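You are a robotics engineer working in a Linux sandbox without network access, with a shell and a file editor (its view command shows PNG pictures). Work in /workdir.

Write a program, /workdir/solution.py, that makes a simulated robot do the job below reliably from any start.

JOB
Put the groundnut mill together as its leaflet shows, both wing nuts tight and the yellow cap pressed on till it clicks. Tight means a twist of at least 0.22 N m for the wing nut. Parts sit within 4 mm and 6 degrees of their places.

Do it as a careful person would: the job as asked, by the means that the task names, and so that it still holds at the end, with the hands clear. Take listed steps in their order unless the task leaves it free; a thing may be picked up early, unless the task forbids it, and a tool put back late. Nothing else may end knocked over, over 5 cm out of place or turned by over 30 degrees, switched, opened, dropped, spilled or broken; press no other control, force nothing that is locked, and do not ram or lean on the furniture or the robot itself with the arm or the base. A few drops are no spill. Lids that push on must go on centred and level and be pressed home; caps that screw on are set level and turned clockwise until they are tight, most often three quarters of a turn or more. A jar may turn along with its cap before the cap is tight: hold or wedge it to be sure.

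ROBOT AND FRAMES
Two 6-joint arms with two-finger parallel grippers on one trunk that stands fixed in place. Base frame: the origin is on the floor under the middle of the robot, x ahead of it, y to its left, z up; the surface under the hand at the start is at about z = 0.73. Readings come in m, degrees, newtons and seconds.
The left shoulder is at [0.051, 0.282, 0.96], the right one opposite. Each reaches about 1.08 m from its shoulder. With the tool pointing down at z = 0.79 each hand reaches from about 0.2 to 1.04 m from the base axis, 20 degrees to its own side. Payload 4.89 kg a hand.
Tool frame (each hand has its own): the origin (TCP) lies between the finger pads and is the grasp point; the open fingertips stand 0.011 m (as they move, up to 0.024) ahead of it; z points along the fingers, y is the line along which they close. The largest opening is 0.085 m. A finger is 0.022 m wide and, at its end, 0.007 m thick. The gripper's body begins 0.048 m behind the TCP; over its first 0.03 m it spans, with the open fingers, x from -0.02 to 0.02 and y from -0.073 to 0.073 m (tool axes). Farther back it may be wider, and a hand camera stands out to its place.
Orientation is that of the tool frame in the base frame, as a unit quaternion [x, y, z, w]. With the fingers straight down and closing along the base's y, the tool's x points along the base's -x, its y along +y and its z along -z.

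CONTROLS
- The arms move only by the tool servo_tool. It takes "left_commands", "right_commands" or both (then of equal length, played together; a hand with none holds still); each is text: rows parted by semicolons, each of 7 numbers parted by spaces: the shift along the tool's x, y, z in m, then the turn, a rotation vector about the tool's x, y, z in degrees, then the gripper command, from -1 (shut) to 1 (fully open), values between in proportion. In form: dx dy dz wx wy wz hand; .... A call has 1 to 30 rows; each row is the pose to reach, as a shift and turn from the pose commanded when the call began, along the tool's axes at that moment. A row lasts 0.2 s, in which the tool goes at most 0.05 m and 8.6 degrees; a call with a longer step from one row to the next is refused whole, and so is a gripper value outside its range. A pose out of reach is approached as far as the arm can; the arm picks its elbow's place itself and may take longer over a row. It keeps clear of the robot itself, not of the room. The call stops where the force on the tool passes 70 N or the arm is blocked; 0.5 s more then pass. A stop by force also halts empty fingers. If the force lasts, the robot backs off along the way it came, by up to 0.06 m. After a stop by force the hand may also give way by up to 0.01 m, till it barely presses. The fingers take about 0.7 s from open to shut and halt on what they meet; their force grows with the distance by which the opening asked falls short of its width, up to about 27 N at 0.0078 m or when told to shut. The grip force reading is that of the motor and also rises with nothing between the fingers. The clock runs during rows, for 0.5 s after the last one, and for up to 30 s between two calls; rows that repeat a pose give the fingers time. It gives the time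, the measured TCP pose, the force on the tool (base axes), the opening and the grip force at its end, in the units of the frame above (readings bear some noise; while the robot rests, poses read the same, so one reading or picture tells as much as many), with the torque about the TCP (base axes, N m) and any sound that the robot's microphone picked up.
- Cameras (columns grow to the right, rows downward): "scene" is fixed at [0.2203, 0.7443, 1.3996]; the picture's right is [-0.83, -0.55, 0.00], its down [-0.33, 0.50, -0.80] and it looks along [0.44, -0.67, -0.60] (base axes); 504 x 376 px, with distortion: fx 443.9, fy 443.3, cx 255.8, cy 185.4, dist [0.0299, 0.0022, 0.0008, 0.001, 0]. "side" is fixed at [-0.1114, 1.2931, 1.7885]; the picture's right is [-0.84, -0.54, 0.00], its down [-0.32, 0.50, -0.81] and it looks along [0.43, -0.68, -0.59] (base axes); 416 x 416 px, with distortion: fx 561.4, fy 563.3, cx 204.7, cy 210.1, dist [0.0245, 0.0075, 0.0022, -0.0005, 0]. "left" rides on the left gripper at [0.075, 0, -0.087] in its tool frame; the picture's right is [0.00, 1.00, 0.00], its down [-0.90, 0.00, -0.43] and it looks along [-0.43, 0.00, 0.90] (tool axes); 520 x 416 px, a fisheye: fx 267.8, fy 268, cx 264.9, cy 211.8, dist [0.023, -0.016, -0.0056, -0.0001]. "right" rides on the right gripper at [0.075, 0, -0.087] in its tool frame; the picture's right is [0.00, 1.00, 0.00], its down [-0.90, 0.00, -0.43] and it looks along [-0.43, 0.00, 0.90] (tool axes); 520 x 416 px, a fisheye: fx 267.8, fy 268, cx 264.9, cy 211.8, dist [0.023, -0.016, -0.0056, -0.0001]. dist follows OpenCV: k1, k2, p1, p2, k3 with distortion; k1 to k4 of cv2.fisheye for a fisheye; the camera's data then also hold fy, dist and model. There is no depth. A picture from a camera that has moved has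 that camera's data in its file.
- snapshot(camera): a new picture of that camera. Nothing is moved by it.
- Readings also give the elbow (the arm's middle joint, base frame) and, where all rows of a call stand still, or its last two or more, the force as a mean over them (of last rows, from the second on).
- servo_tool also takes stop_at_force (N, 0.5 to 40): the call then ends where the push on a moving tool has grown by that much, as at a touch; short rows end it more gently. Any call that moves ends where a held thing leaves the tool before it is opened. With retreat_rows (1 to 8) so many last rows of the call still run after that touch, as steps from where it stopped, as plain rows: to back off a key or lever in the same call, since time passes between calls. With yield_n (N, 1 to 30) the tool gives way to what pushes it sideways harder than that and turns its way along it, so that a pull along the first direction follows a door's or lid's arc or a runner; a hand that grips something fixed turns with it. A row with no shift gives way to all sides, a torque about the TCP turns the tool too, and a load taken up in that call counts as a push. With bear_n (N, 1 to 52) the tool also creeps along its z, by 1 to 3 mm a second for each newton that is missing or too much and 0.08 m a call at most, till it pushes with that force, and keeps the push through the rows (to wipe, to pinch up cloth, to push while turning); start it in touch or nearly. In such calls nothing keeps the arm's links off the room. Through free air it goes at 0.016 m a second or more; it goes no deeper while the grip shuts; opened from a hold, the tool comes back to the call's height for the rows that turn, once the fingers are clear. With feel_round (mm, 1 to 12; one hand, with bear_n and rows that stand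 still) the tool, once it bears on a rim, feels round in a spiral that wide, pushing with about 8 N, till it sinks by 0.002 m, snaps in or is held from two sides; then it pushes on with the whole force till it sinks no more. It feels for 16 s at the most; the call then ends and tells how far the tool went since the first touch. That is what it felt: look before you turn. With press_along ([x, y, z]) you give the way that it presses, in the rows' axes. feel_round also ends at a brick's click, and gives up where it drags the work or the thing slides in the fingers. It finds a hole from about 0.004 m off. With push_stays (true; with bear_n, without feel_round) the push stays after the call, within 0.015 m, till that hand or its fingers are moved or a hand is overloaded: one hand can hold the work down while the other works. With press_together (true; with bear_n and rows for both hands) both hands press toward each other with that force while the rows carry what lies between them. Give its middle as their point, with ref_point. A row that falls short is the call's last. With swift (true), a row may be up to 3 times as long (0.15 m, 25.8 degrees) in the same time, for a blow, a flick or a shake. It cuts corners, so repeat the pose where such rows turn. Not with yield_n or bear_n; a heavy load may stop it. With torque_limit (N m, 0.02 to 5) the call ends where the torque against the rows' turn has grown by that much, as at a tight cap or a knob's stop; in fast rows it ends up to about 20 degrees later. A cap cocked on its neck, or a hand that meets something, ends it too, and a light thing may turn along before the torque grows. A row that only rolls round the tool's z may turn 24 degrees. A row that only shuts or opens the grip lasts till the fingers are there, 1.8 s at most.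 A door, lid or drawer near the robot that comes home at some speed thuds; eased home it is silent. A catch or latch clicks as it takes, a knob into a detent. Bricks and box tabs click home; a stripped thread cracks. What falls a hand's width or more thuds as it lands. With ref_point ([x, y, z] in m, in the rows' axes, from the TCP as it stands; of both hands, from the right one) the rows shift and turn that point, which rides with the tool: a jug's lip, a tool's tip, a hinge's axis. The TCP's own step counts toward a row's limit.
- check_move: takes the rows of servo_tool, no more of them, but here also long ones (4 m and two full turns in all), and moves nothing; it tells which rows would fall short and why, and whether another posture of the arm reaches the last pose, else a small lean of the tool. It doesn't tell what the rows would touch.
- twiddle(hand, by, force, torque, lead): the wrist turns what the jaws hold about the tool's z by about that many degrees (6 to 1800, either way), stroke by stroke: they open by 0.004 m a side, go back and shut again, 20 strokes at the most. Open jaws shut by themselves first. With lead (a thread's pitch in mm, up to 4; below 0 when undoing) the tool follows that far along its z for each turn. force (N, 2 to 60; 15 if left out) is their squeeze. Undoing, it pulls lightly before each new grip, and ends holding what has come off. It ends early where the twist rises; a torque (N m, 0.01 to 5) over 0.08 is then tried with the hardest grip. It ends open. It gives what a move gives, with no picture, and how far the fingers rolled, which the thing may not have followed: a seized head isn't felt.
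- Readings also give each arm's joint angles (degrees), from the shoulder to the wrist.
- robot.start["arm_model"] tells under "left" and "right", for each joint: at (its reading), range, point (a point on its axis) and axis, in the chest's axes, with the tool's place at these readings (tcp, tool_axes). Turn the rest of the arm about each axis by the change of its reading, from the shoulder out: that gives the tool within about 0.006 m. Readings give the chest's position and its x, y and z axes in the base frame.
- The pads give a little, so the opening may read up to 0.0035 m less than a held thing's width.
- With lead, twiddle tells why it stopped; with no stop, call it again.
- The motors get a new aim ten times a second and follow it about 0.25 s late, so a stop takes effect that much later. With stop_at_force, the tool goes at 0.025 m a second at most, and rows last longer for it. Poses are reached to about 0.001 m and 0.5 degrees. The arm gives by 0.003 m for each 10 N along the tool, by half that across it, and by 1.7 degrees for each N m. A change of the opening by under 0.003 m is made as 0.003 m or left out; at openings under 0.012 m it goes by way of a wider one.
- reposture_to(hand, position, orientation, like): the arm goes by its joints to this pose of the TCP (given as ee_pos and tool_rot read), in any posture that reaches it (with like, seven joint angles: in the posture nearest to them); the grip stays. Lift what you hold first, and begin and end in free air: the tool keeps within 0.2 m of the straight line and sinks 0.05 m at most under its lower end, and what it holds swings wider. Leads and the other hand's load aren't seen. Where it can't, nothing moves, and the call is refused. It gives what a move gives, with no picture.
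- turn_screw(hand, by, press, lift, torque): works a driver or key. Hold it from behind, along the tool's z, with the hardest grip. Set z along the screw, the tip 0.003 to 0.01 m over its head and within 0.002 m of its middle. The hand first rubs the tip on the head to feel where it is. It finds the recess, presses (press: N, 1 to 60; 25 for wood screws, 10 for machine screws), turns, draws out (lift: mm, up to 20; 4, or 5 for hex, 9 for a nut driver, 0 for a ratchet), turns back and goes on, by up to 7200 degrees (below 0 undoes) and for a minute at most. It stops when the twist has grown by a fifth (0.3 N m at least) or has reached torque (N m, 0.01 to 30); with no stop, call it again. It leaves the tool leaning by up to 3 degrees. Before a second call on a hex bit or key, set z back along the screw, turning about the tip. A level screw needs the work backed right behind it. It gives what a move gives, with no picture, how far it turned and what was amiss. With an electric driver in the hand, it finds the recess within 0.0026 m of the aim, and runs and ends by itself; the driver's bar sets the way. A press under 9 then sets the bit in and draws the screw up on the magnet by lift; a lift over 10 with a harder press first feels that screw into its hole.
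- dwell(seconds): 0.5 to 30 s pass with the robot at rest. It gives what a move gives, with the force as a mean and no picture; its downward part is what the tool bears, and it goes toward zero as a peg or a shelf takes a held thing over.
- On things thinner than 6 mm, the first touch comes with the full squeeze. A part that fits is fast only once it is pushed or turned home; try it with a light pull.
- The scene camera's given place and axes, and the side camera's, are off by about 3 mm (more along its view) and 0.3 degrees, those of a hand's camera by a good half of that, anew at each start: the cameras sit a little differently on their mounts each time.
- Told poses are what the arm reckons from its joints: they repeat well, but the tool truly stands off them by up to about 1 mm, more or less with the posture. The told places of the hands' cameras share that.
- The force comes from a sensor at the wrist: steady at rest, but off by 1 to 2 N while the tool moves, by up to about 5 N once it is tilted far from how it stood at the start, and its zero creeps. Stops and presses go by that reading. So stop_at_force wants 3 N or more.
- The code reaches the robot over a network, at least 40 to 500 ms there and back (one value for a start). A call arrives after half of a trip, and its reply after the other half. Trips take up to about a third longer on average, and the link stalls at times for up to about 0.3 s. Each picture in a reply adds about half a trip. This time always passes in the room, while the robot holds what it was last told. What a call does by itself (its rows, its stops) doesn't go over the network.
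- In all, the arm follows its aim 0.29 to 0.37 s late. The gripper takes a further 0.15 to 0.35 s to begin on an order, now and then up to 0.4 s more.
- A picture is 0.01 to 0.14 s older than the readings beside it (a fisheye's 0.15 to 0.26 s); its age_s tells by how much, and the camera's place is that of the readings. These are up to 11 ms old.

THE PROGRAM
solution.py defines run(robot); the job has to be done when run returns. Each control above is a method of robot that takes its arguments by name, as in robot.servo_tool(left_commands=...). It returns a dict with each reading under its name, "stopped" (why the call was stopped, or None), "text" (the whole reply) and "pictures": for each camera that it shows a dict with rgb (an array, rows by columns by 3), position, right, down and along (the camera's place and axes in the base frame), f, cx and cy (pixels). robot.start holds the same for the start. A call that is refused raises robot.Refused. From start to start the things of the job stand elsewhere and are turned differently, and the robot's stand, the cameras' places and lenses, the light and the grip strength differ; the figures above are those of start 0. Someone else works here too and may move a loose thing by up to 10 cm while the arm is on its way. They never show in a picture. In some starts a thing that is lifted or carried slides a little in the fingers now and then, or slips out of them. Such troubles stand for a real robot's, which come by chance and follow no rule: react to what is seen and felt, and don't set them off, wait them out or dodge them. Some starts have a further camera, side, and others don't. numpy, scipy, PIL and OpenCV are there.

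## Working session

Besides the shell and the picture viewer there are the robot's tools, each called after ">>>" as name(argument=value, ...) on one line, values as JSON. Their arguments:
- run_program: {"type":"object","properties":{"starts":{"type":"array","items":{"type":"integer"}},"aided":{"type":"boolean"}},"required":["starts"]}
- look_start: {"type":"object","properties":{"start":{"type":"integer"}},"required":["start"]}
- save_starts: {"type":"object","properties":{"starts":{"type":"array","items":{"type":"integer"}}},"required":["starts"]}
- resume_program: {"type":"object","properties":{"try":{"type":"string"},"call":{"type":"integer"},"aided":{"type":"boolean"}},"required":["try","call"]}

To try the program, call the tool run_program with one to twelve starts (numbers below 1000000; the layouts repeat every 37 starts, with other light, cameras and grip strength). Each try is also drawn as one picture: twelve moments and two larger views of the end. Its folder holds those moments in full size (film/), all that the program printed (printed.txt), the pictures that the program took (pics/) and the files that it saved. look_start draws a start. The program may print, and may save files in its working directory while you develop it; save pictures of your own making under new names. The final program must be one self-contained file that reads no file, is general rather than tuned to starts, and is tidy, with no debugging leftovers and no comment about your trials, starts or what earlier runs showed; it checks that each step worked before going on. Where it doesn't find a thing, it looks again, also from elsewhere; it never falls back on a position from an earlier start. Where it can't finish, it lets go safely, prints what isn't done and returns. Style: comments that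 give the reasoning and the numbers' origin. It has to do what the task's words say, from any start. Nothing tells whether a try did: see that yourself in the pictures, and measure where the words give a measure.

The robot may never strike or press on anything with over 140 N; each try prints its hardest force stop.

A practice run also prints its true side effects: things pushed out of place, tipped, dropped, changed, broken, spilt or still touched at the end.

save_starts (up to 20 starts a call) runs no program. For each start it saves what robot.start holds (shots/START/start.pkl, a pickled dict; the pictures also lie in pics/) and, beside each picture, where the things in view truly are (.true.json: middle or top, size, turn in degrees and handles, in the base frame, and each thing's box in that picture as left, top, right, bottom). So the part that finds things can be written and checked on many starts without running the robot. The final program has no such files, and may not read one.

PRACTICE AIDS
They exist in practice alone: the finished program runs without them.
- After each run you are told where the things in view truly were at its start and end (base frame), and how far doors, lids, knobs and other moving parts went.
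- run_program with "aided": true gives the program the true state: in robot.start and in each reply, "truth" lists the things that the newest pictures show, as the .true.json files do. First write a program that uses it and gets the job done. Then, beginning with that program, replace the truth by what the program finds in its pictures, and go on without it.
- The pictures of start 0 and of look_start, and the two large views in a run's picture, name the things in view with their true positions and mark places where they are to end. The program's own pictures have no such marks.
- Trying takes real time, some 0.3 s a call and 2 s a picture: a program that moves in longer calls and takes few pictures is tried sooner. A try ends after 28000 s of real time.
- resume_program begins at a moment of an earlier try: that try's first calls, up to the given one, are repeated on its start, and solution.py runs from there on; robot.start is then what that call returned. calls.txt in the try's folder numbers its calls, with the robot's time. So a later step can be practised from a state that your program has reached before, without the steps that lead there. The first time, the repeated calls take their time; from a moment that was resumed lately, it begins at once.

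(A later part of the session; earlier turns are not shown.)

```bash
cd /workdir; cat src/g_arm.py src/h_plan.py
```

```text
# --------------------------------------------------------------------------------------- obstacles

TIGHT, SNUG, ROOMY = 0.003, 0.006, 0.015  # sideways margins


class Relief:
    """The height of what stands on the table, cell by cell.

    Each thing counts as a column down to the table, so a hand that is clear at some pose can also come
    and go straight from above.
    """
    CORNER, CELL, SIZE = np.array([0.0, -0.8]), 0.0015, np.array([900, 1200])

    def __init__(self, *clouds):
        points = np.vstack([np.empty((0, 3)), *clouds])
        self.tops = {0: np.full(self.SIZE, TABLE, np.float32)}
        np.maximum.at(self.tops[0], self.cells(points), points[:, 2])

    def cells(self, points):
        return tuple(np.clip(((points[:, :2] - self.CORNER) / self.CELL).astype(int), 0, self.SIZE - 1).T)

    def height_map(self, margin):
        if margin not in self.tops:
            size = 2 * round(margin / self.CELL) + 1
            self.tops[margin] = cv2.dilate(self.tops[0], cv2.getStructuringElement(cv2.MORPH_ELLIPSE, (size, size)))
        return self.tops[margin]

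    def height(self, points, margin):
        return self.height_map(margin)[self.cells(points)]

    def lift(self, points, margin):
        """How far the points have to rise to be clear; less than 0 if they are."""
        return (self.height(points, margin) - points[:, 2]).max()


# -------------------------------------------------------------------------------------------- arms
# The links' sizes are those of robot.start['arm_model'].

UPPER_ARM, FOREARM = 0.425, 0.392
SPAN = 0.809  # shoulder to the forearm's end, with the elbow still bent by 16 degrees
SLACK = 0.004  # by which a pose on the way may lie beyond that
WRIST = 0.242  # from the TCP back to the wrist
WRIST_AHEAD, WRIST_ASIDE = 0.100, 0.134  # from the forearm's end to the wrist
MOST_ROLL = 168  # the last joint ends at 175
LIMB = np.array([p for p in grid((-0.06, -0.06, -0.06), (0.06, 0.06, 0), 0.0149).reshape(-1, 3) if abs(length(p) - 0.047) < 0.005])
BRISK, STEADY, SLOW, CREEP = 0.04, 0.025, 0.005, 0.003  # per row of 0.2 s


def raised(pose, z):
    return shift(z=z) @ pose


def carried(opening, load):
    """The points of a hand and of what it holds, in the tool frame."""
    return np.vstack([hand_points(opening), *([load.skin] if load else [])])


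ANY_OPENING = np.vstack([hand_points(0.0), hand_points(OPEN)])


class Arm:
    def __init__(self, robot, name):
        self.robot, self.name, self.side = robot, name, 1 if name == 'left' else -1
        self.shoulder = np.add(robot.start['chest position'], robot.start['arm_model'][name]['point'][0])
        self.wood = np.array([165.0, 125.0, 108.0])
        self.asked = OPEN
        self.load = None  # the part in the fingers, its pose in the tool frame
        self.snapped = False
        self.read(robot.start)
        self.mount = inverse(self.pose) @ camera_pose(robot.start['pictures'][name])

    def read(self, reply):
        self.pose = shift(*reply[f'{self.name}_ee_pos'])
        self.pose[:3, :3] = Rotation.from_quat(reply[f'{self.name}_tool_rot']).as_matrix()
        self.opening = np.clip(reply[f'{self.name}_grip_width'], 0, OPEN)
        self.twist = np.dot(reply[f'{self.name}_moment'], self.pose[:3, 2])
        self.snapped |= 'heard: snap' in reply['text']

    @property
    def held(self):
        return Part(self.load.kind, self.pose @ self.load.pose)

    @property
    def foot(self):
        """The height of the held part's foot over the table."""
        return self.held.pose[2, 3] - TABLE

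    def look(self):
        return note_view(self, self.robot.snapshot(camera=self.name))  #dbg
        return View(self.robot.snapshot(camera=self.name)['pictures'][self.name], self)

    # What the arm can reach, and where its links are then

    def posture(self, pose):
        """The level direction of the arm's plane, the forearm's end, and the last joint's angle (anticlockwise)."""
        z = pose[:3, 2]
        out = pose[:3, 3] - WRIST * z - self.shoulder
        facing = np.arctan2(out[1], out[0]) + self.side * np.arcsin(min(1, WRIST_ASIDE / length(out[:2])))
        ahead, left = np.array([np.cos(facing), np.sin(facing), 0]), np.array([-np.sin(facing), np.cos(facing), 0])
        link = unit(np.cross(z, left))
        end = self.shoulder + out - WRIST_AHEAD * link + self.side * WRIST_ASIDE * left
        return ahead, end, -np.degrees(np.arctan2(link @ pose[:3, 1], -link @ pose[:3, 0]))

    def spare(self, pose):
        """How much farther the arm could stretch at the pose; less than 0 if it cannot take the pose."""
        ahead, end, roll = self.posture(pose)
        if abs(roll) > MOST_ROLL or pose[2, 2] > -0.45 or (end - self.shoulder) @ ahead < 0.12:
            return -1.0
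        return SPAN - length(end - self.shoulder)

    def limbs(self, pose):
        """Points on the underside of the forearm and the wrist."""
        ahead, end, _ = self.posture(pose)
        out = end - self.shoulder
        span = min(length(out), SPAN)
        rise = np.arctan2(out[2], out @ ahead) + np.arccos((UPPER_ARM ** 2 + span ** 2 - FOREARM ** 2) / (2 * UPPER_ARM * span))
        elbow = self.shoulder + UPPER_ARM * (np.cos(rise) * ahead + np.sin(rise) * UP)
        chain = [elbow, end, end - self.side * WRIST_ASIDE * np.cross(UP, ahead), *apply(pose, np.outer((-WRIST, -0.18), UP))]
        middles = np.vstack([np.linspace(a, b, 2 + int(length(b - a) / 0.03)) for a, b in zip(chain, chain[1:])])
        return (middles[:, None] + LIMB).reshape(-1, 3)

    def aimed(self, position, roll):
        """The pose with the fingers down at the position, rolled from the arm's plane."""
        facing = heading(self.posture(shift(*position) @ DOWN)[0])
        return shift(*position) @ turn(UP, facing + roll) @ DOWN

    def drawn_in(self, position, roll):
        """Like aimed, but nearer to the shoulder if the position is out of reach."""
        inward = unit((self.shoulder - position) * (1, 1, 0))
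        poses = (self.aimed(position + way * inward, roll) for way in np.arange(0, 0.5, 0.005))
        return next((pose for pose in poses if self.spare(pose) > 0.002), self.aimed(position, roll))

    def leaned(self, pose, pivot=0.0):
        """The pose, leaning outward as little as brings it within reach (a degree gains 4 mm), or None.

        It turns about the point that lies pivot ahead of the TCP.
        """
        about, axis = shift(*apply(pose, pivot * UP)), np.cross(self.posture(pose)[0], UP)
        poses = (about @ turn(axis, degrees) @ inverse(about) @ pose for degrees in range(25))
        return next((pose for pose in poses if self.spare(pose) >= 0), None)

    def over(self, pose, z):
        """The pose raised to the height z, or as near to it as the arm reaches."""
        poses = (raised(pose, rise) for rise in np.linspace(max(0, z - pose[2, 3]), 0, 12))
        return next((high for high in poses if self.spare(high) > -SLACK), pose)

    # Paths

    def split(self, pose):
        """Position, tilt (a level rotation vector) and yaw, the yaw counted as the last joint has to turn."""
        tilt = unit(np.cross(pose[:3, 2], UP)) * (180 - lean(pose))
        ahead, _, roll = self.posture(pose)
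        about = heading(ahead) + roll
        return np.r_[pose[:3, 3], tilt, about + wrap(heading(-(turn(tilt, -1) @ pose)[:3, 0]) - about)]

    def line(self, start, goal, pace):
        """Poses after start up to goal; a row may turn by 8.6 degrees."""
        a, b = self.split(start), self.split(goal)

        def divided(rows):
            return [shift(*p[:3]) @ turn(p[3:6], 1) @ turn(UP, p[6]) @ DOWN for p in np.linspace(a, b, rows + 1)]

        turned = 4 * max(itertools.starmap(angle_between, itertools.pairwise(divided(4))))
        return divided(1 + int(max(length((b - a)[:3]) / pace, turned / 7.8)))[1:]

    def route(self, start, goal, relief, body, low):
        """Poses from above start to above goal at which the body's points clear the relief, or None.

        An empty hand stays high. A load stays low, and goes round tall things rather than over them.
        """
        level = (min if low else max)(start[2, 3], goal[2, 3])

        def least_height(pose):
            return pose[2, 3] + 0.012 + max(relief.lift(apply(pose, body), ROOMY), relief.lift(self.limbs(pose), ROOMY))

        def cleared(pose, least):
            high = self.over(raised(pose, least - pose[2, 3]), level)
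            if self.spare(high) > -SLACK:
                return high
            for _ in range(3):
                high = self.leaned(raised(pose, least - pose[2, 3]))
                if high is None or least_height(high) < least + 0.002:
                    return high
                least = least_height(high)
            return None

        straight = self.line(start, goal, STEADY)
        middle = straight[len(straight) // 2]
        across = unit(np.cross((goal - start)[:3, 3], UP))
        inward = unit((self.shoulder - middle[:3, 3]) * (1, 1, 0))
        routes = []
        for detour in (0 * UP, 0.1 * across, -0.1 * across, 0.08 * inward, 0.16 * inward):
            via = shift(*detour) @ middle
            poses = [start, *self.line(start, via, STEADY), *self.line(via, goal, STEADY)] if detour.any() else [start, *straight]
            # The arm rounds corners, so it rises a row early; and it does not dip between two obstacles.
            need = ndimage.maximum_filter1d([least_height(pose) for pose in poses], 3)
            need = np.minimum(np.maximum.accumulate(need), np.maximum.accumulate(need[::-1])[::-1])
            poses = list(map(cleared, poses, need))
            if all(pose is not None for pose in poses):
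                routes.append((np.mean([pose[2, 3] for pose in poses]) + 0.3 * length(detour), poses))
                if not low or need.max() <= max(need[0], level) + 0.03:
                    break
        return min(routes, key=lambda r: r[0])[1] if routes else None

    # Moves

    def send(self, steps, **options):
        """Plays steps that are given in the tool frame. Returns whether one of the options ended the call."""
        command = 2 * self.asked / OPEN - 1
        rows = [(*T[:3, 3], *Rotation.from_matrix(T[:3, :3]).as_rotvec(degrees=True), command) for T in steps]
        text = '; '.join(' '.join(f'{value:.5f}' for value in row) for row in rows)
        try:
            reply = self.robot.servo_tool(**{f'{self.name}_commands': text}, **options)
        except self.robot.Refused as why:
            raise Retry(f'a move was refused ({why})')
        self.read(reply)
        note_call(self, steps, options, reply)  #dbg
        why = reply['stopped'] or ''
        if self.load and ('left the tool' in why or self.opening < 0.0015):
            kind, self.load = self.load.kind, None
            raise Slipped(kind)
        if 'blocked' in why or 'its limit' in why:
            raise Retry(f'the {self.name} arm met something')
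        return bool(why)

    def follow(self, poses, pace, **options):
        """Goes through the poses, and returns whether it stopped at a touch.

        Steps are taken from the measured pose, so each call also makes up for what the last one missed.
        """
        rows = [row for a, b in itertools.pairwise([self.pose, *poses]) for row in self.line(a, b, pace)]
        rows += rows[-1:] * 2  # the arm is 0.3 s behind its aim, and a picture another 0.2 s
        while rows:
            # A row's turn is told as a rotation vector, which is unique only below half a turn.
            count = (np.cumsum(list(map(angle_between, [self.pose, *rows], rows[:30]))) < 175).sum()
            if self.send([inverse(self.pose) @ row for row in rows[:count]], **options):
                return True
            rows = rows[count:]
        if length((self.pose - poses[-1])[:3, 3]) > 0.005:
            raise Retry(f'the {self.name} arm fell short')
        return False

    def bring(self, poses, pace, **options):
        """Like follow, for poses of the held part."""
        return self.follow([pose @ inverse(self.load.pose) for pose in poses], pace, **options)

    def travel(self, goal, relief, opening=OPEN, **guard):
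        """Up, across and down to the goal; by touch where it comes down close beside something.

        An empty hand takes on the given opening once it is up.
        """
        def go(poses, pace, **options):
            if self.follow(poses, pace, **options):
                raise Retry(f'the {self.name} hand met something')

        shape = carried(round(self.opening, 3) if self.load else opening, self.load)
        poses = self.route(self.pose, goal, relief, shape if self.load else ANY_OPENING, self.load is not None)
        if poses is None:
            raise Retry(f'the {self.name} arm has no free way')
        if poses[0][2, 3] > self.pose[2, 3] + 0.003:
            go([self.over(self.pose, poses[0][2, 3]), poses[0]], STEADY, **guard)
        if not self.load:
            self.asked = opening
        go([*poses, self.over(goal, poses[-1][2, 3])], STEADY if self.load else BRISK, **guard)
        left = self.pose[2, 3] - goal[2, 3]
        close = np.clip(relief.lift(apply(goal, shape), SNUG) + 0.006, 0, max(0, left))
        if abs(left - close) > 0.002:
            go([raised(goal, close)], STEADY, **guard)
        if close > 0.002:
            go([goal], SLOW, stop_at_force=8)

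    def settle(self, goal):
        """The joints have about 0.5 mm of slack, so the hand comes to an exact pose from the same side each time."""
        back = self.over(shift(y=0.002 * self.side) @ goal, goal[2, 3] + 0.008)
        self.follow([back, back, self.over(goal, goal[2, 3] + 0.006), goal], STEADY)

    def lift(self, height):
        top = self.over(self.pose, self.pose[2, 3] + height)
        self.send([inverse(self.pose) @ row for row in self.line(self.pose, top, 0.01)])

    def touch(self, depth, pace=CREEP, force=4):
        """Straight down by depth; returns whether it met something on the way."""
        return self.follow([raised(self.pose, -depth)], pace, stop_at_force=force)

    def press(self, force, rows, **options):
        return self.send([np.eye(4)] * rows, bear_n=force, press_along=list(-self.pose[2, :3]), **options)

    def roll(self, degrees, pace=22, sink=0.0, **options):
        """Turns about the tool's z (clockwise, seen from above) and sinks meanwhile."""
        shares = np.linspace(0, 1, 1 + int(np.ceil(abs(degrees) / pace)))[1:]
        return self.send([shift(*-sink * s * self.pose[2, :3]) @ turn(UP, degrees * s) for s in (*shares, 1, 1)], **options)

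    def set_fingers(self, opening):
        if opening != self.asked:
            self.asked = opening
            self.send([np.eye(4)] * 4)


# ---------------------------------------------------------------------------------- grips and seats

EVERY_WAY = range(0, 360, 15)
PITCHES = (0, 15, -15, 30, -30, 45, -45)

# How a standing part is taken. height: of the pads' lowest corner over the part's foot. yaws: at 0 the fingers
# close along the part's y. gap: room beside each open finger. aside: the grip's distance from the part's axis.
Hold = collections.namedtuple('Hold', 'height width yaws gap aside pitches', defaults=(EVERY_WAY, 0.006, 0.0, PITCHES))
HOLDS = {
    PAN: Hold(0.015, 0.047, gap=0.0055),  # too wide for the hand: by its inner tube
    BUSH: Hold(0.027, 0.031),
    SPINDLE: Hold(0.153, 0.013, range(30, 360, 60), gap=0.007),  # on two flats
    BURR: Hold(0.0025, 0.0575),
    WORM: Hold(0.024, 0.024),
    SPACER: Hold(0.046, 0.018),
    PLATE: Hold(0.002, 0.071, (0, 15, -15, 30, -30, 180, 165, -165, 150, -150)),
    HOPPER: Hold(0.047, 0.004, gap=0.007, aside=0.043, pitches=(30, -30, 38, -38, 45, -45)),  # too wide: by its rim
    BRIDGE: Hold(0.002, 0.032, (0, 180)),
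    NUT: Hold(0.0035, 0.0164, (0, 180), gap=0.007),  # its wings stand out at both sides of the pads
    CRANK: Hold(0.009, 0.0256, (90, -90)),  # closing across its arm, the pads would let it swing down
    CAP: Hold(0.003, 0.0223),
}
BY_WING_TIPS = Hold(0.008, 0.039, (90, -90))

# Where a part that has toppled is taken: points on it, the width there, and whether the fingers have to close along its x.
TOPPLED = {
    BUSH: ([(0, 0, 0.030)], 0.031, False),
    SPINDLE: ([(0, 0, 0.10), (0, 0, 0.12)], 0.014, False),
    WORM: ([(0, 0, 0.022)], 0.024, False),
    SPACER: ([(0, 0, 0.034), (0, 0, 0.048)], 0.018, False),
    HOPPER: ([(0, 0, 0.004)], 0.033, False),
    NUT: ([(0, 0, 0.012)], 0.039, True),
    CRANK: ([(0.0855, 0, 0.035)], 0.021, True),
    CAP: ([(0, 0, 0.009)], 0.0223, False),
}

# The leaflet's order. x: along the base. z: of the part's foot over the table.
# entries: the heights of its foot at which it has to find a post, a hole or a hexagon on the way down.
Seat = collections.namedtuple('Seat', 'kind x z entries')
POST_TOP, SPINDLE_TOP, SMALL_HEX, BIG_HEX = 0.187, 0.2225, 0.212, 0.194
THREAD = 0.0075  # how far over the bridge a wing nut comes to rest on its thread
SEATS = [Seat(BUSH, 0, 0.019, (0.044,)),
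         Seat(PAN, 0, 0.014, (0.055, 0.044)),
         Seat(SPINDLE, 0, 0.021, (0.055,)),
         Seat(BURR, 0, 0.061, (SPINDLE_TOP, BIG_HEX)),
         Seat(WORM, 0, 0.076, (SPINDLE_TOP, BIG_HEX)),
         *[Seat(SPACER, x, 0.014, (POST_TOP,)) for x in POSTS],
         Seat(PLATE, 0, 0.078, (SPINDLE_TOP, POST_TOP)),
         Seat(HOPPER, 0, 0.081, (SPINDLE_TOP, 0.116, 0.090)),
         *[Seat(SPACER, x, 0.090, (POST_TOP,)) for x in POSTS],
         Seat(BRIDGE, 0, 0.155, (SPINDLE_TOP, BIG_HEX, POST_TOP)),
         *[Seat(NUT, x, 0.167 + THREAD, (POST_TOP,)) for x in POSTS],
         Seat(CRANK, 0, 0.194, (SPINDLE_TOP, SMALL_HEX)),
         Seat(CAP, 0, 0.216, (SPINDLE_TOP,))]

# pose: of the TCP. held: the part, with its pose in the tool frame. hover: how far over the pose the hand takes its last look.
Grip = collections.namedtuple('Grip', 'cost arm pose held width opening hover')
# goal: the pose of the part, which the fingers let go of when it is still rise above that.
Plan = collections.namedtuple('Plan', 'cost grip goal rise')


def grip_pose(point, yaw, pitch, width, aside=0.0):
    """The TCP with the pads' lowest corner at the point's height, and most of the pads over the point."""
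    sine, cosine = np.sin(np.radians(abs(pitch))), np.cos(np.radians(pitch))
    front = shift(np.sign(pitch) * PAD * (cosine - 1 + abs(pitch) / 45), aside, PAD * sine)
    return shift(*point) @ turn(UP, yaw) @ front @ turn(Y, -pitch) @ DOWN @ shift(z=-fingertip(width))


def is_upright(part):
    return part.pose[2, 2] > 0.97


def grip_poses(part, rough):
    """Yields the TCP's pose, the part's pose, the width and the gap of each way to take a part.

    Rough grips are good for moving it, but not for putting it in its seat.
    """
    kind = part.kind
    if is_upright(part) or kind is HOPPER and not is_standing(part):
        for hold in [HOLDS[kind], *[BY_WING_TIPS] * (rough and kind is NUT)]:
            for yaw, pitch, aside in itertools.product(hold.yaws, hold.pitches, {hold.aside, -hold.aside}):
                yield part.pose @ grip_pose((0, 0, hold.height), yaw, pitch, hold.width, aside), part.pose, hold.width, hold.gap
    elif kind in TOPPLED and (rough or kind not in (NUT, CRANK)):
        points, width, along_x = TOPPLED[kind]
        either_end_up = [part.pose @ shift(z=kind.height) @ DOWN] * (kind is SPACER)
        for pose in (part.pose, *either_end_up):
            first = heading(pose[:3, 0]) + 90 if along_x else heading(pose[:3, 2])
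            yaws = EVERY_WAY if is_standing(part) and not along_x else (first, first + 180)
            for (x, y, z), yaw, pitch in itertools.product(apply(pose, points), yaws, (*PITCHES, 38, -38, 55, -55)):
                yield grip_pose((x, y, max(z - 0.010, TABLE + 0.002)), yaw, pitch, width), pose, width, 0.007


def strain(arm, pose, relief):
    """A cost for the arm's posture: tilted or nearly stretched, it is less exact. None if it is out of reach or in the way."""
    spare = arm.spare(pose)
    if spare < 0 or relief.lift(arm.limbs(pose), SNUG) > 0:
        return None
    return (180 - lean(pose)) / 15 + max(0, 1 - spare / 0.03) + max(0, abs(arm.posture(pose)[2]) - 120) / 100


def crowding(points, relief):
    """A cost for how near things are to the points; None if they touch."""
    return next((cost for margin, cost in ((ROOMY, 0.0), (SNUG, 0.8), (TIGHT, 2.5)) if relief.lift(points, margin) < -0.0005), None)


def find_grips(arms, part, relief, rough=False):
    """All grips on the part that an arm can come down to among the things in the relief."""
    own, grips = Relief(part.skin), []
    for pose, part_pose, width, gap in grip_poses(part, rough):
        opening = min(round(width + 2 * gap, 3), OPEN)
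        points = apply(pose, hand_points(opening))
        crowded = crowding(points, relief)
        if crowded is None or own.lift(points, TIGHT / 2) > 0:
            continue
        hover = np.clip(own.lift(points, ROOMY) + 0.02, 0.035, 0.07)
        highest = raised(pose, max(hover, relief.lift(points, ROOMY) + 0.012))
        for arm in arms:
            cost = strain(arm, pose, relief)
            if cost is not None and arm.spare(highest) >= 0:
                grips.append(Grip(cost + crowded, arm, pose, Part(part.kind, inverse(pose) @ part_pose), width, opening, hover))
    return grips


def burdens(part, other):
    """Whether a part stands or leans on another one."""
    points = part.skin
    under = other.distance(points[:, None] * (1, 1, 0) + np.outer(TABLE + np.arange(0.003, 0.04, 0.006), UP)) < 0.001
    return other is not part and bool((under & (points[:, 2:] > TABLE + np.arange(0.003, 0.04, 0.006))).any()) and \
        part.middle[2] > other.middle[2]


def first_with_a_way(plans, relief, above):
    """The cheapest plan for which there is a way from the grip to above the goal."""
    for plan in sorted(plans, key=lambda p: p.cost)[:25]:
        grip = plan.grip
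        if grip.arm.route(grip.pose, raised(plan.goal, above) @ inverse(grip.held.pose), relief, carried(grip.width, grip.held), low=True):
            return plan
    return None


def plan_seating(grips, seat, goals, relief):
    """The best of the grips, and of the goals (the seat at each of its turns), for putting a part in its seat.

    Where the hand would meet the spindle or a post it lets go early, once the part is 20 mm past its last entry,
    and the part slides the rest of the way.
    """
    most_rise, above = max(0.0, seat.entries[-1] - 0.02 - seat.z), seat.entries[0] + 0.008 - seat.z
    judged, plans = {}, []

    def judge(grip, pose):
        points = apply(pose, hand_points(grip.opening))
        rise, roomy = (max(0.0, relief.lift(points, margin) + 0.0008) for margin in (TIGHT, SNUG))
        if rise > most_rise + 0.0015 or grip.arm.spare(raised(pose, above)) < 0:
            return None, 0
        rise += 0.003 * (rise > 0.0015)
        cost = strain(grip.arm, raised(pose, rise), relief)
        return cost if cost is None else cost + (roomy > rise + 0.002) + 10 * rise + 300 * max(0, rise - 0.065), rise

    for grip, goal in itertools.product(grips, goals):
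        pose = goal @ inverse(grip.held.pose)
        key = grip.arm.name, grip.opening, *np.round(pose[:3].ravel(), 3)
        if key not in judged:
            judged[key] = judge(grip, pose)
        cost, rise = judged[key]
        if cost is not None:
            rolled = abs(grip.arm.posture(pose)[2] - grip.arm.posture(grip.pose)[2])
            plans.append(Plan(grip.cost + cost + rolled / 400, grip, goal, rise))
    return first_with_a_way(plans, relief, above)


def plan_staging(grips, part, relief, reserved, area):
    """The best plan for standing a part on a free spot in the area, well within reach.

    reserved is the relief with all that the spot has to keep clear of. A toppled part is turned upright
    about the line between the pads, or as far as the wrist allows.
    """
    spots = grid((0.45, -0.3, TABLE), (0.9, 0.55, TABLE), 0.015).reshape(-1, 3)
    elsewhere = length((spots - part.middle)[:, :2]) > 0.03 * is_upright(part)
    spots = spots[elsewhere & (area.find_simplex(spots[:, :2]) >= 0)]
    room = reserved.CELL * ndimage.distance_transform_edt(reserved.height_map(TIGHT) < TABLE + 0.001)[reserved.cells(spots)]
    wanted = length(part.kind.high[:2] - part.kind.low[:2]) / 2 + 0.04
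    plans = []
    for grip in sorted(grips, key=lambda g: g.cost)[:60]:
        arm, pose = grip.arm, grip.pose @ grip.held.pose
        far = np.maximum(length((spots - arm.shoulder)[:, :2]) - 0.78, 0)
        costs = 60 * np.maximum(wanted - room, 0) + 40 * far + 2 * length(spots - part.middle)
        axis = unit(np.cross(pose[:3, 2], UP)) if not is_standing(part) else grip.pose[:3, 1]
        for righted in {lean(pose), min(lean(pose), 105), min(lean(pose), 90)}:
            for k, sign, yaw in itertools.product(np.argsort(costs)[:40:10], {1, -1 if lean(pose) > 165 else 1}, range(0, 360, 45)):
                goal = shift(*spots[k][:2]) @ rested(part.kind, turn(UP, yaw) @ turn(axis, sign * righted) @ shift(*-pose[:3, 3]) @ pose)
                tool = goal @ inverse(grip.held.pose)
                cost = strain(arm, tool, relief)
                crowded = None if cost is None else crowding(apply(raised(tool, 0.001), carried(grip.opening, grip.held)), reserved)
                if crowded is not None:
                    plans.append(Plan(grip.cost + costs[k] + cost + crowded + lean(goal) / 8 + abs(wrap(yaw)) / 400, grip, goal, 0.0))
        if len(plans) > 150:
            break
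    return first_with_a_way(plans, relief, 0.02)
```

```bash
cd /workdir; sed -n 1,330p src/i_job.py
```

```text
# ----------------------------------------------------------------------------------------- the job

# Where the hands look over the table from: x, y, yaw and pitch. At this height they clear all that stands on it.
STATIONS = {'left': [(0.64, 0.50, 0, 0), (0.78, 0.48, 0, 15), (0.72, 0.38, 80, 0), (0.76, 0.20, 0, 15), (0.72, 0.14, -80, 0),
                     (0.62, 0.18, 0, 0)],
            'right': [(0.64, -0.12, 0, 0), (0.78, -0.15, 0, 15), (0.72, 0.0, 80, 0), (0.70, -0.13, -80, 0)]}
STATION_HEIGHT = 1.05
LARGEST_FIRST = [PLATE, BRIDGE, HOPPER, PAN, BURR, CRANK, WORM, SPINDLE, BUSH, CAP, NUT, SPACER]
BARS, ON_HEXAGON = (PLATE, BRIDGE), (BURR, WORM, CRANK)
PITCH = 0.0013  # of the posts' thread
WINGS_FREE = 0.048  # an opening at which the fingers pass round a wing nut
CAP_HOME = 0.2318  # the cap's top over the table, once it has clicked
TIGHT_NUT = 0.34  # N m; the task asks for 0.22, and the wrist's reading is good to about 0.04


class Job:
    def __init__(self, robot):
        self.arms = [Arm(robot, 'left'), Arm(robot, 'right')]
        self.done = 0  # how many of the seats are finished
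        self.mill, self.loose, self.holder = [], [], []  # the mill begins with its base
        self.surfaces = np.empty((0, 3))  # of all other things
        self.area = None  # where the parts lay at first, which is certain to be table
        self.fallen, self.mirages, self.hemmed_in = set(), [], []
        self.active = self.studied_by = self.taken_from = None
        self.seat_in_doubt = False
        self.surveys = self.setbacks = 0
        self.random = np.random.default_rng(0)

    @property
    def parts(self):
        return self.mill + self.loose + self.holder

    @property
    def seat(self):
        return SEATS[self.done]

    def mounted(self, kind):
        return next(p for p in self.mill if p.kind is kind)

    def relief(self, *without, also=()):
        return Relief(self.surfaces, *[p.skin for p in self.parts if p not in without], *also)

    def future_mill(self, until=len(SEATS)):
        return [apply(self.mill[0].pose @ shift(seat.x, 0, seat.z), seat.kind.skin) for seat in SEATS[self.done:until]]

    def park(self, arm):
        pose = shift(0.45, 0.5 * arm.side, 1.08) @ DOWN
        if length((arm.pose - pose)[:3, 3]) > 0.01:
            arm.travel(pose, self.relief())

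    def use(self, arm):
        """Only one arm works at a time; the other waits out of its way."""
        if arm is not self.active:
            self.park(next(other for other in self.arms if other is not arm))
            self.active = arm

    def arm_for(self, point):
        """The working arm, unless the other one reaches the point better."""
        return max(self.arms, key=lambda arm: min(arm.spare(shift(*point) @ DOWN), 0.02) + 0.005 * (arm is self.active))

    # Seeing

    def survey(self):
        """Finds the mill, the loose parts and everything else on the table; each time from other places."""
        views, relief = [], self.relief()
        offset = self.random.uniform(-0.03, 0.03, 2) * (self.surveys > 0)
        for arm in sorted(self.arms, key=lambda a: a is not self.active):
            self.use(arm)
            for x, y, yaw, pitch in STATIONS[arm.name]:
                pose = shift(*offset + (x, y), STATION_HEIGHT) @ turn(UP, yaw) @ turn(Y, -pitch) @ DOWN
                arm.travel(pose, relief)
                views.append(arm.look())
                arm.follow([shift(x=0.04) @ pose], BRISK)
                views.append(arm.look())
            if not self.surveys:
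                calibrate([view for view in views if view.arm is arm])
        self.surveys += 1
        note('survey', views=views)  #dbg
        surfaces, views = map_surfaces(views), views[::2]
        self.find_mill(views, surfaces)
        self.find_loose(views, surfaces)
        # The parts' models are more exact than the stereo points on them, which scatter by some millimetres.
        near_parts = Relief(*[p.skin for p in self.parts], *self.future_mill()).height(surfaces, ROOMY)
        surfaces = surfaces[(near_parts < TABLE + 0.001) | (surfaces[:, 2] > near_parts + 0.03)]
        self.surfaces = np.vstack([surfaces + 0.004 * way for way in (X, -X, Y, -Y)])
        if self.area is None and len(self.loose) > len(SEATS) / 2:
            self.area = Delaunay([p.middle[:2] for p in self.parts])
        if self.area is None:
            raise Retry('the parts are not to be seen')
        self.hemmed_in = list(filter(self.will_be_hemmed_in, neighbours(self.mill[0], self.loose)))
        self.studied_by = None
        note('found', job=self)  #dbg

    def find_mill(self, views, surfaces):
        if self.mill and self.refit_mill(best_views(self.mill[0], views, 4), 0.003):
            return
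        found = find_parts([BASE], views, [], surfaces)
        if not found:
            raise Retry('the base is not to be seen')
        if not self.mill:
            self.mill = found
        else:
            self.move_mill(min((found[0].pose @ turn(UP, a) for a in (0, 180)), key=lambda T: angle_between(T, self.mill[0].pose)))

    def find_loose(self, views, surfaces):
        wanted = sorted((seat.kind for seat in SEATS[len(self.mill) - 1:]), key=LARGEST_FIRST.index)
        self.loose = find_parts(wanted, views, self.mill, surfaces, self.fallen, self.mirages)
        for spindle in self.loose:
            if spindle.kind is SPINDLE and is_upright(spindle):
                tries = [Part(HOLDER, shift(*spindle.pose[:2, 3], TABLE) @ turn(UP, yaw)) for yaw in range(0, 90, 10)]
                near = best_views(tries[0], views, 4)
                self.holder = [max(tries, key=lambda holder: fit(holder, near, (0, 0, 0, 0, 0, 4), neighbours(holder, self.loose)))]

    def will_be_hemmed_in(self, part):
        """Whether there will be no good grip on a part when its turn comes, because the mill has grown in the way."""
        its_turn = max(k for k, seat in enumerate(SEATS) if seat.kind is part.kind)
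        relief = self.relief(*self.loose, also=self.future_mill(its_turn))
        return part.kind is not SPINDLE and not any(grip.cost < 5 for grip in find_grips(self.arms, part, relief, rough=True))

    def move_mill(self, base_pose):
        move = base_pose @ inverse(self.mill[0].pose)
        for part in self.mill:
            part.pose = move @ part.pose

    def refit_mill(self, views, play):
        base = Part(BASE, self.mill[0].pose)
        support = fit(base, views, (play, play, 0, 0, 0, 400 * play), self.mill[1:])
        note('mill', part=base, views=views, support=support, before=self.mill[0].pose)  #dbg
        if support > SEEN:
            self.move_mill(base.pose)
        return support > SEEN

    def refit(self, part, views, play, frame=None):
        """Fits a known part anew, and returns whether the views show it. A hexagon that may be far off is tried at three turns."""
        yaws = (0, 20, -20) if part.kind.period == 60 and play[5] > 2 else (0,)
        support, seen = best_fit([Part(part.kind, part.pose @ turn(UP, a)) for a in yaws], views, play, neighbours(part, self.parts), frame)
        note('refit', part=seen, views=views, support=support, before=part.pose)  #dbg
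        if not is_shown(seen, views, support):
            return False
        part.pose = seen.pose
        return True

    def look_round(self, arm, point):
        """Two views from opposite sides of a point, so that what the camera's mount is off by cancels out."""
        self.use(arm)
        way, relief = np.copysign(1, arm.posture(arm.pose)[2]), self.relief()
        pose = arm.drawn_in(point, 85 * way)
        swept = np.vstack([apply(pose @ turn(UP, a), hand_points(OPEN)[::5]) for a in range(0, 360, 20)])
        arm.travel(arm.drawn_in(pose[:3, 3] + max(0, relief.lift(swept, ROOMY) + 0.012) * UP, 85 * way), relief)
        views = [arm.look()]
        arm.roll(180 * way)
        return views + [arm.look()]

    def study_mill(self, arm):
        """Measures the mill with the arm that is to work on it: each arm has its own small errors."""
        top = max(p.skin[:, 2].max() for p in self.mill)
        views = self.look_round(arm, np.r_[self.mill[0].pose[:2, 3], top + 0.045])
        self.studied_by = None
        if not self.refit_mill(views, 0.002):
            raise Retry('the base is not where it was')
        # The bush and the spindle have play; the later of the two guides what comes next.
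        for guide in [p for p in self.mill if p.kind in (BUSH, SPINDLE)][-1:]:
            self.refit(guide, views, (0.0007, 0.0007, 0, 0, 0, guide.kind.period / 60))
        self.studied_by = arm
        return views

    def study_toppled(self, part):
        """A toppled part may lean at any angle, which far views do not tell."""
        views = self.look_round(self.arm_for(part.middle + 0.1 * UP), part.middle + 0.07 * UP)
        others, frame = neighbours(part, self.parts), rest_frame(part)
        tries = [Part(part.kind, frame @ turn(Y, a) @ inverse(frame) @ part.pose) for a in (0, 15, -15)]
        support, seen = best_fit(tries, views, rest_play(part, 0.003), others, frame)
        note('toppled', part=seen, views=views, support=support, before=part.pose)  #dbg
        if not is_shown(seen, views, support):
            self.mirages.append(part)
            raise Retry(f'the {part.kind.name} is not where it was')
        part.pose, part.studied = raised(seen.pose, max(0, TABLE - seen.skin[:, 2].min())), True

    def check_load(self, arm, view):
        """Measures how the part is held. It can slide along the pads, swing between them and spin about its own axis."""
        held, kind = arm.held, arm.load.kind
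        frame = shift(*apply(arm.pose, (fingertip(arm.opening) - 0.005) * UP))
        across, along = arm.pose[:3, 1], held.pose[:3, 2]
        frame[:3, :3] = np.column_stack([unit(np.cross(across, along)), across, np.cross(unit(np.cross(across, along)), across)])
        play = np.array((0.001, 0.0003, 0.001, 1.5 if kind is HOPPER else 0.15, 1.0, 0.7 * (kind.period > 0 and kind is not SPINDLE)))
        slid = Part(kind, held.pose)
        support, wide_support = fit(held, [view], play, self.mill, frame, wide=False), fit(slid, [view], 3.5 * play, self.mill, frame)
        note('load', part=slid if wide_support > support + 0.08 else held, views=[view], support=support, before=arm.held.pose, arm=arm, why='%.2f' % wide_support)  #dbg
        # A wide search gains up to 0.07 by chance.
        if wide_support > support + 0.08:
            support, held = wide_support, slid
        if not is_shown(held, [view], support):
            raise Retry(f'the {kind.name} has shifted in the fingers')
        arm.load.pose = inverse(arm.pose) @ held.pose

    def check_base(self, view, held):
        base = Part(BASE, self.mill[0].pose)
        support = fit(base, [view], (0.001, 0.001, 0, 0, 0, 0.3), [*self.mill[1:], held])
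        note('target', part=base, views=[view], support=support, before=self.mill[0].pose)  #dbg
        if support < SEEN or length(base.middle - self.mill[0].middle) > 0.003:
            raise Retry('the base is not where it was')

    def find_on_mill(self, views, near):
        """The part that the views show in the present seat or caught above it, or None.

        Without a pose to start near, each of its turns is tried.
        """
        seat = self.seat
        pose, others = self.seat_pose(seat, near), self.mill[:self.done + 1]
        yaws = range(0, seat.kind.period, 20) if near is None and seat.kind in (NUT, CRANK) else (0,)

        def best(rises, tilt):
            tries = [Part(seat.kind, raised(pose, rise) @ turn(UP, yaw)) for yaw in yaws for rise in rises]
            play = 0.0007, 0.0007, 0.0015, tilt, tilt, 6 * (seat.kind.period > 0)
            support, part = max(((fit(p, views, play, others, p.pose), p) for p in tries), key=lambda f: f[0])
            note('seated', part=part, views=views, support=support, before=pose, colour=float(colour_share(part, views)))  #dbg
            return support * is_shown(part, views, support), part

        support, part = best((0, -THREAD / 2, -THREAD) if near is None and seat.kind is NUT else (0,), 0)
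        if support < 0.42:
            caught = best([*np.subtract(seat.entries, seat.z), *np.arange(0.008, seat.entries[0] - seat.z, 0.008)], 3)
            if caught[0] > max(support, SEEN) + 0.1:
                support, part = caught
        return part if support else None

    def check_seat(self, arm, near=None):
        """Returns whether the present seat's part is on the mill. If it is caught above its seat it counts as loose."""
        part = self.find_on_mill(self.study_mill(arm), near)
        del self.mill[self.done + 1:]
        self.seat_in_doubt = False
        if part is None:
            return False
        if part.pose[2, 3] > TABLE + self.seat.z + 0.004:
            self.loose.append(part)
        else:
            rise = part.pose[2, 3] - TABLE - self.seat.z if part.kind is NUT else 0
            self.mill.append(Part(part.kind, raised(self.seat_pose(self.seat, part.pose), rise)))
        return True

    # Handling

    def grips(self, part, rough=False):
        """Grips on a part. The working arm is preferred; after setbacks chance has a say, so that they do not repeat."""
        if any(burdens(other, part) for other in neighbours(part, self.loose, 0.15)):
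            return []
        return [grip._replace(cost=grip.cost + 0.7 * (grip.arm is not self.active) + self.setbacks * self.random.random() / 2)
                for grip in find_grips(self.arms, part, self.relief(part), rough)]

    def take(self, part, planner, for_mill=False):
        """Plans, looks at the part from just over the grip, plans again if it lies otherwise, and takes it.

        Returns the plan, or None if there is none.
        """
        if not is_standing(part) and not part.studied:
            self.study_toppled(part)
        for _ in range(6):
            plan = planner(part)
            if plan is None:
                return None
            grip, arm = plan.grip, plan.grip.arm
            note('plan', plan=plan, part=part)  #dbg
            if for_mill and self.studied_by is not arm:
                self.study_mill(arm)
                continue
            self.use(arm)
            arm.travel(raised(grip.pose, grip.hover), self.relief(), grip.opening)
            before, middle = part.pose, part.middle
            if not self.refit(part, [arm.look()], (0.002, 0.002, 0, 0, 0, rest_play(part, 0.002)[5]), rest_frame(part)):
                self.mirages.append(part)
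                raise Retry(f'the {part.kind.name} is not where it was')
            # The fingers turn the spindle to its flats by themselves.
            if length(part.middle - middle) < 0.003 and (part.kind is SPINDLE or angle_between(part.pose, before) < 3.5):
                break
        else:
            raise Retry(f'the {part.kind.name} cannot be made out')
        if part.kind is SPINDLE and is_upright(part):
            part.pose = shift(*part.middle - middle) @ before
        pose = part.pose @ inverse(before) @ grip.pose
        self.close_on(arm, pose, part.kind, grip.width)
        self.loose.remove(part)
        if part.skin[:, 2].min() < TABLE + 2 * BOARD:
            self.taken_from = pose @ grip.held.pose
        arm.load = Part(part.kind, inverse(arm.pose) @ pose @ grip.held.pose)
        arm.load.pose[1, 3] = grip.held.pose[1, 3]  # the fingers centre it between them
        return plan

    def close_on(self, arm, pose, kind, width):
        """From over the pose down to it, and shuts the fingers."""
        opening = arm.asked
        arm.settle(raised(pose, arm.pose[2, 3] - pose[2, 3]))
        if arm.follow([pose], SLOW, stop_at_force=5) and arm.pose[2, 3] > pose[2, 3] + 0.003:
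            raise Retry(f'the fingers came down on something at the {kind.name}')
        arm.set_fingers(0.0)
        if abs(arm.opening - width) > 0.004 or arm.opening < 0.0015:
            arm.set_fingers(opening)
            raise Retry(f'the fingers did not get the {kind.name}')

    def let_go(self, arm, opening=None):
        """Opens the fingers and lifts them clear. Returns the part, at the pose at which it was let go."""
        part, arm.load = arm.held, None
        arm.set_fingers(opening or min(round(arm.opening + 0.014, 3), OPEN))
        arm.lift(0.025)
        return part

    def put_down(self, arm, goal, **guard):
        arm.travel(raised(goal, 0.02) @ inverse(arm.load.pose), self.relief(), **guard)
        arm.touch(0.035)
        part = self.let_go(arm)
        if lean(part.pose) > 12:
            self.fallen.add(part.kind)
        else:
            part.pose = shift(*goal[:3, 3]) @ turn(UP, heading(goal[:3, 0]))
        self.loose.append(part)
        return part

    def put_back(self, arm):
        """Returns the load to where it was taken from, by touch; if it hangs on something, it is left there."""
        try:
            self.put_down(arm, self.taken_from, stop_at_force=12)
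        except Retry:
            self.seat_in_doubt = True
            if arm.load:
                self.fallen.add(arm.load.kind)
                arm.touch(arm.foot + 0.01, SLOW)
                self.let_go(arm)
            raise

    def stage(self, part, keep_free=()):
```

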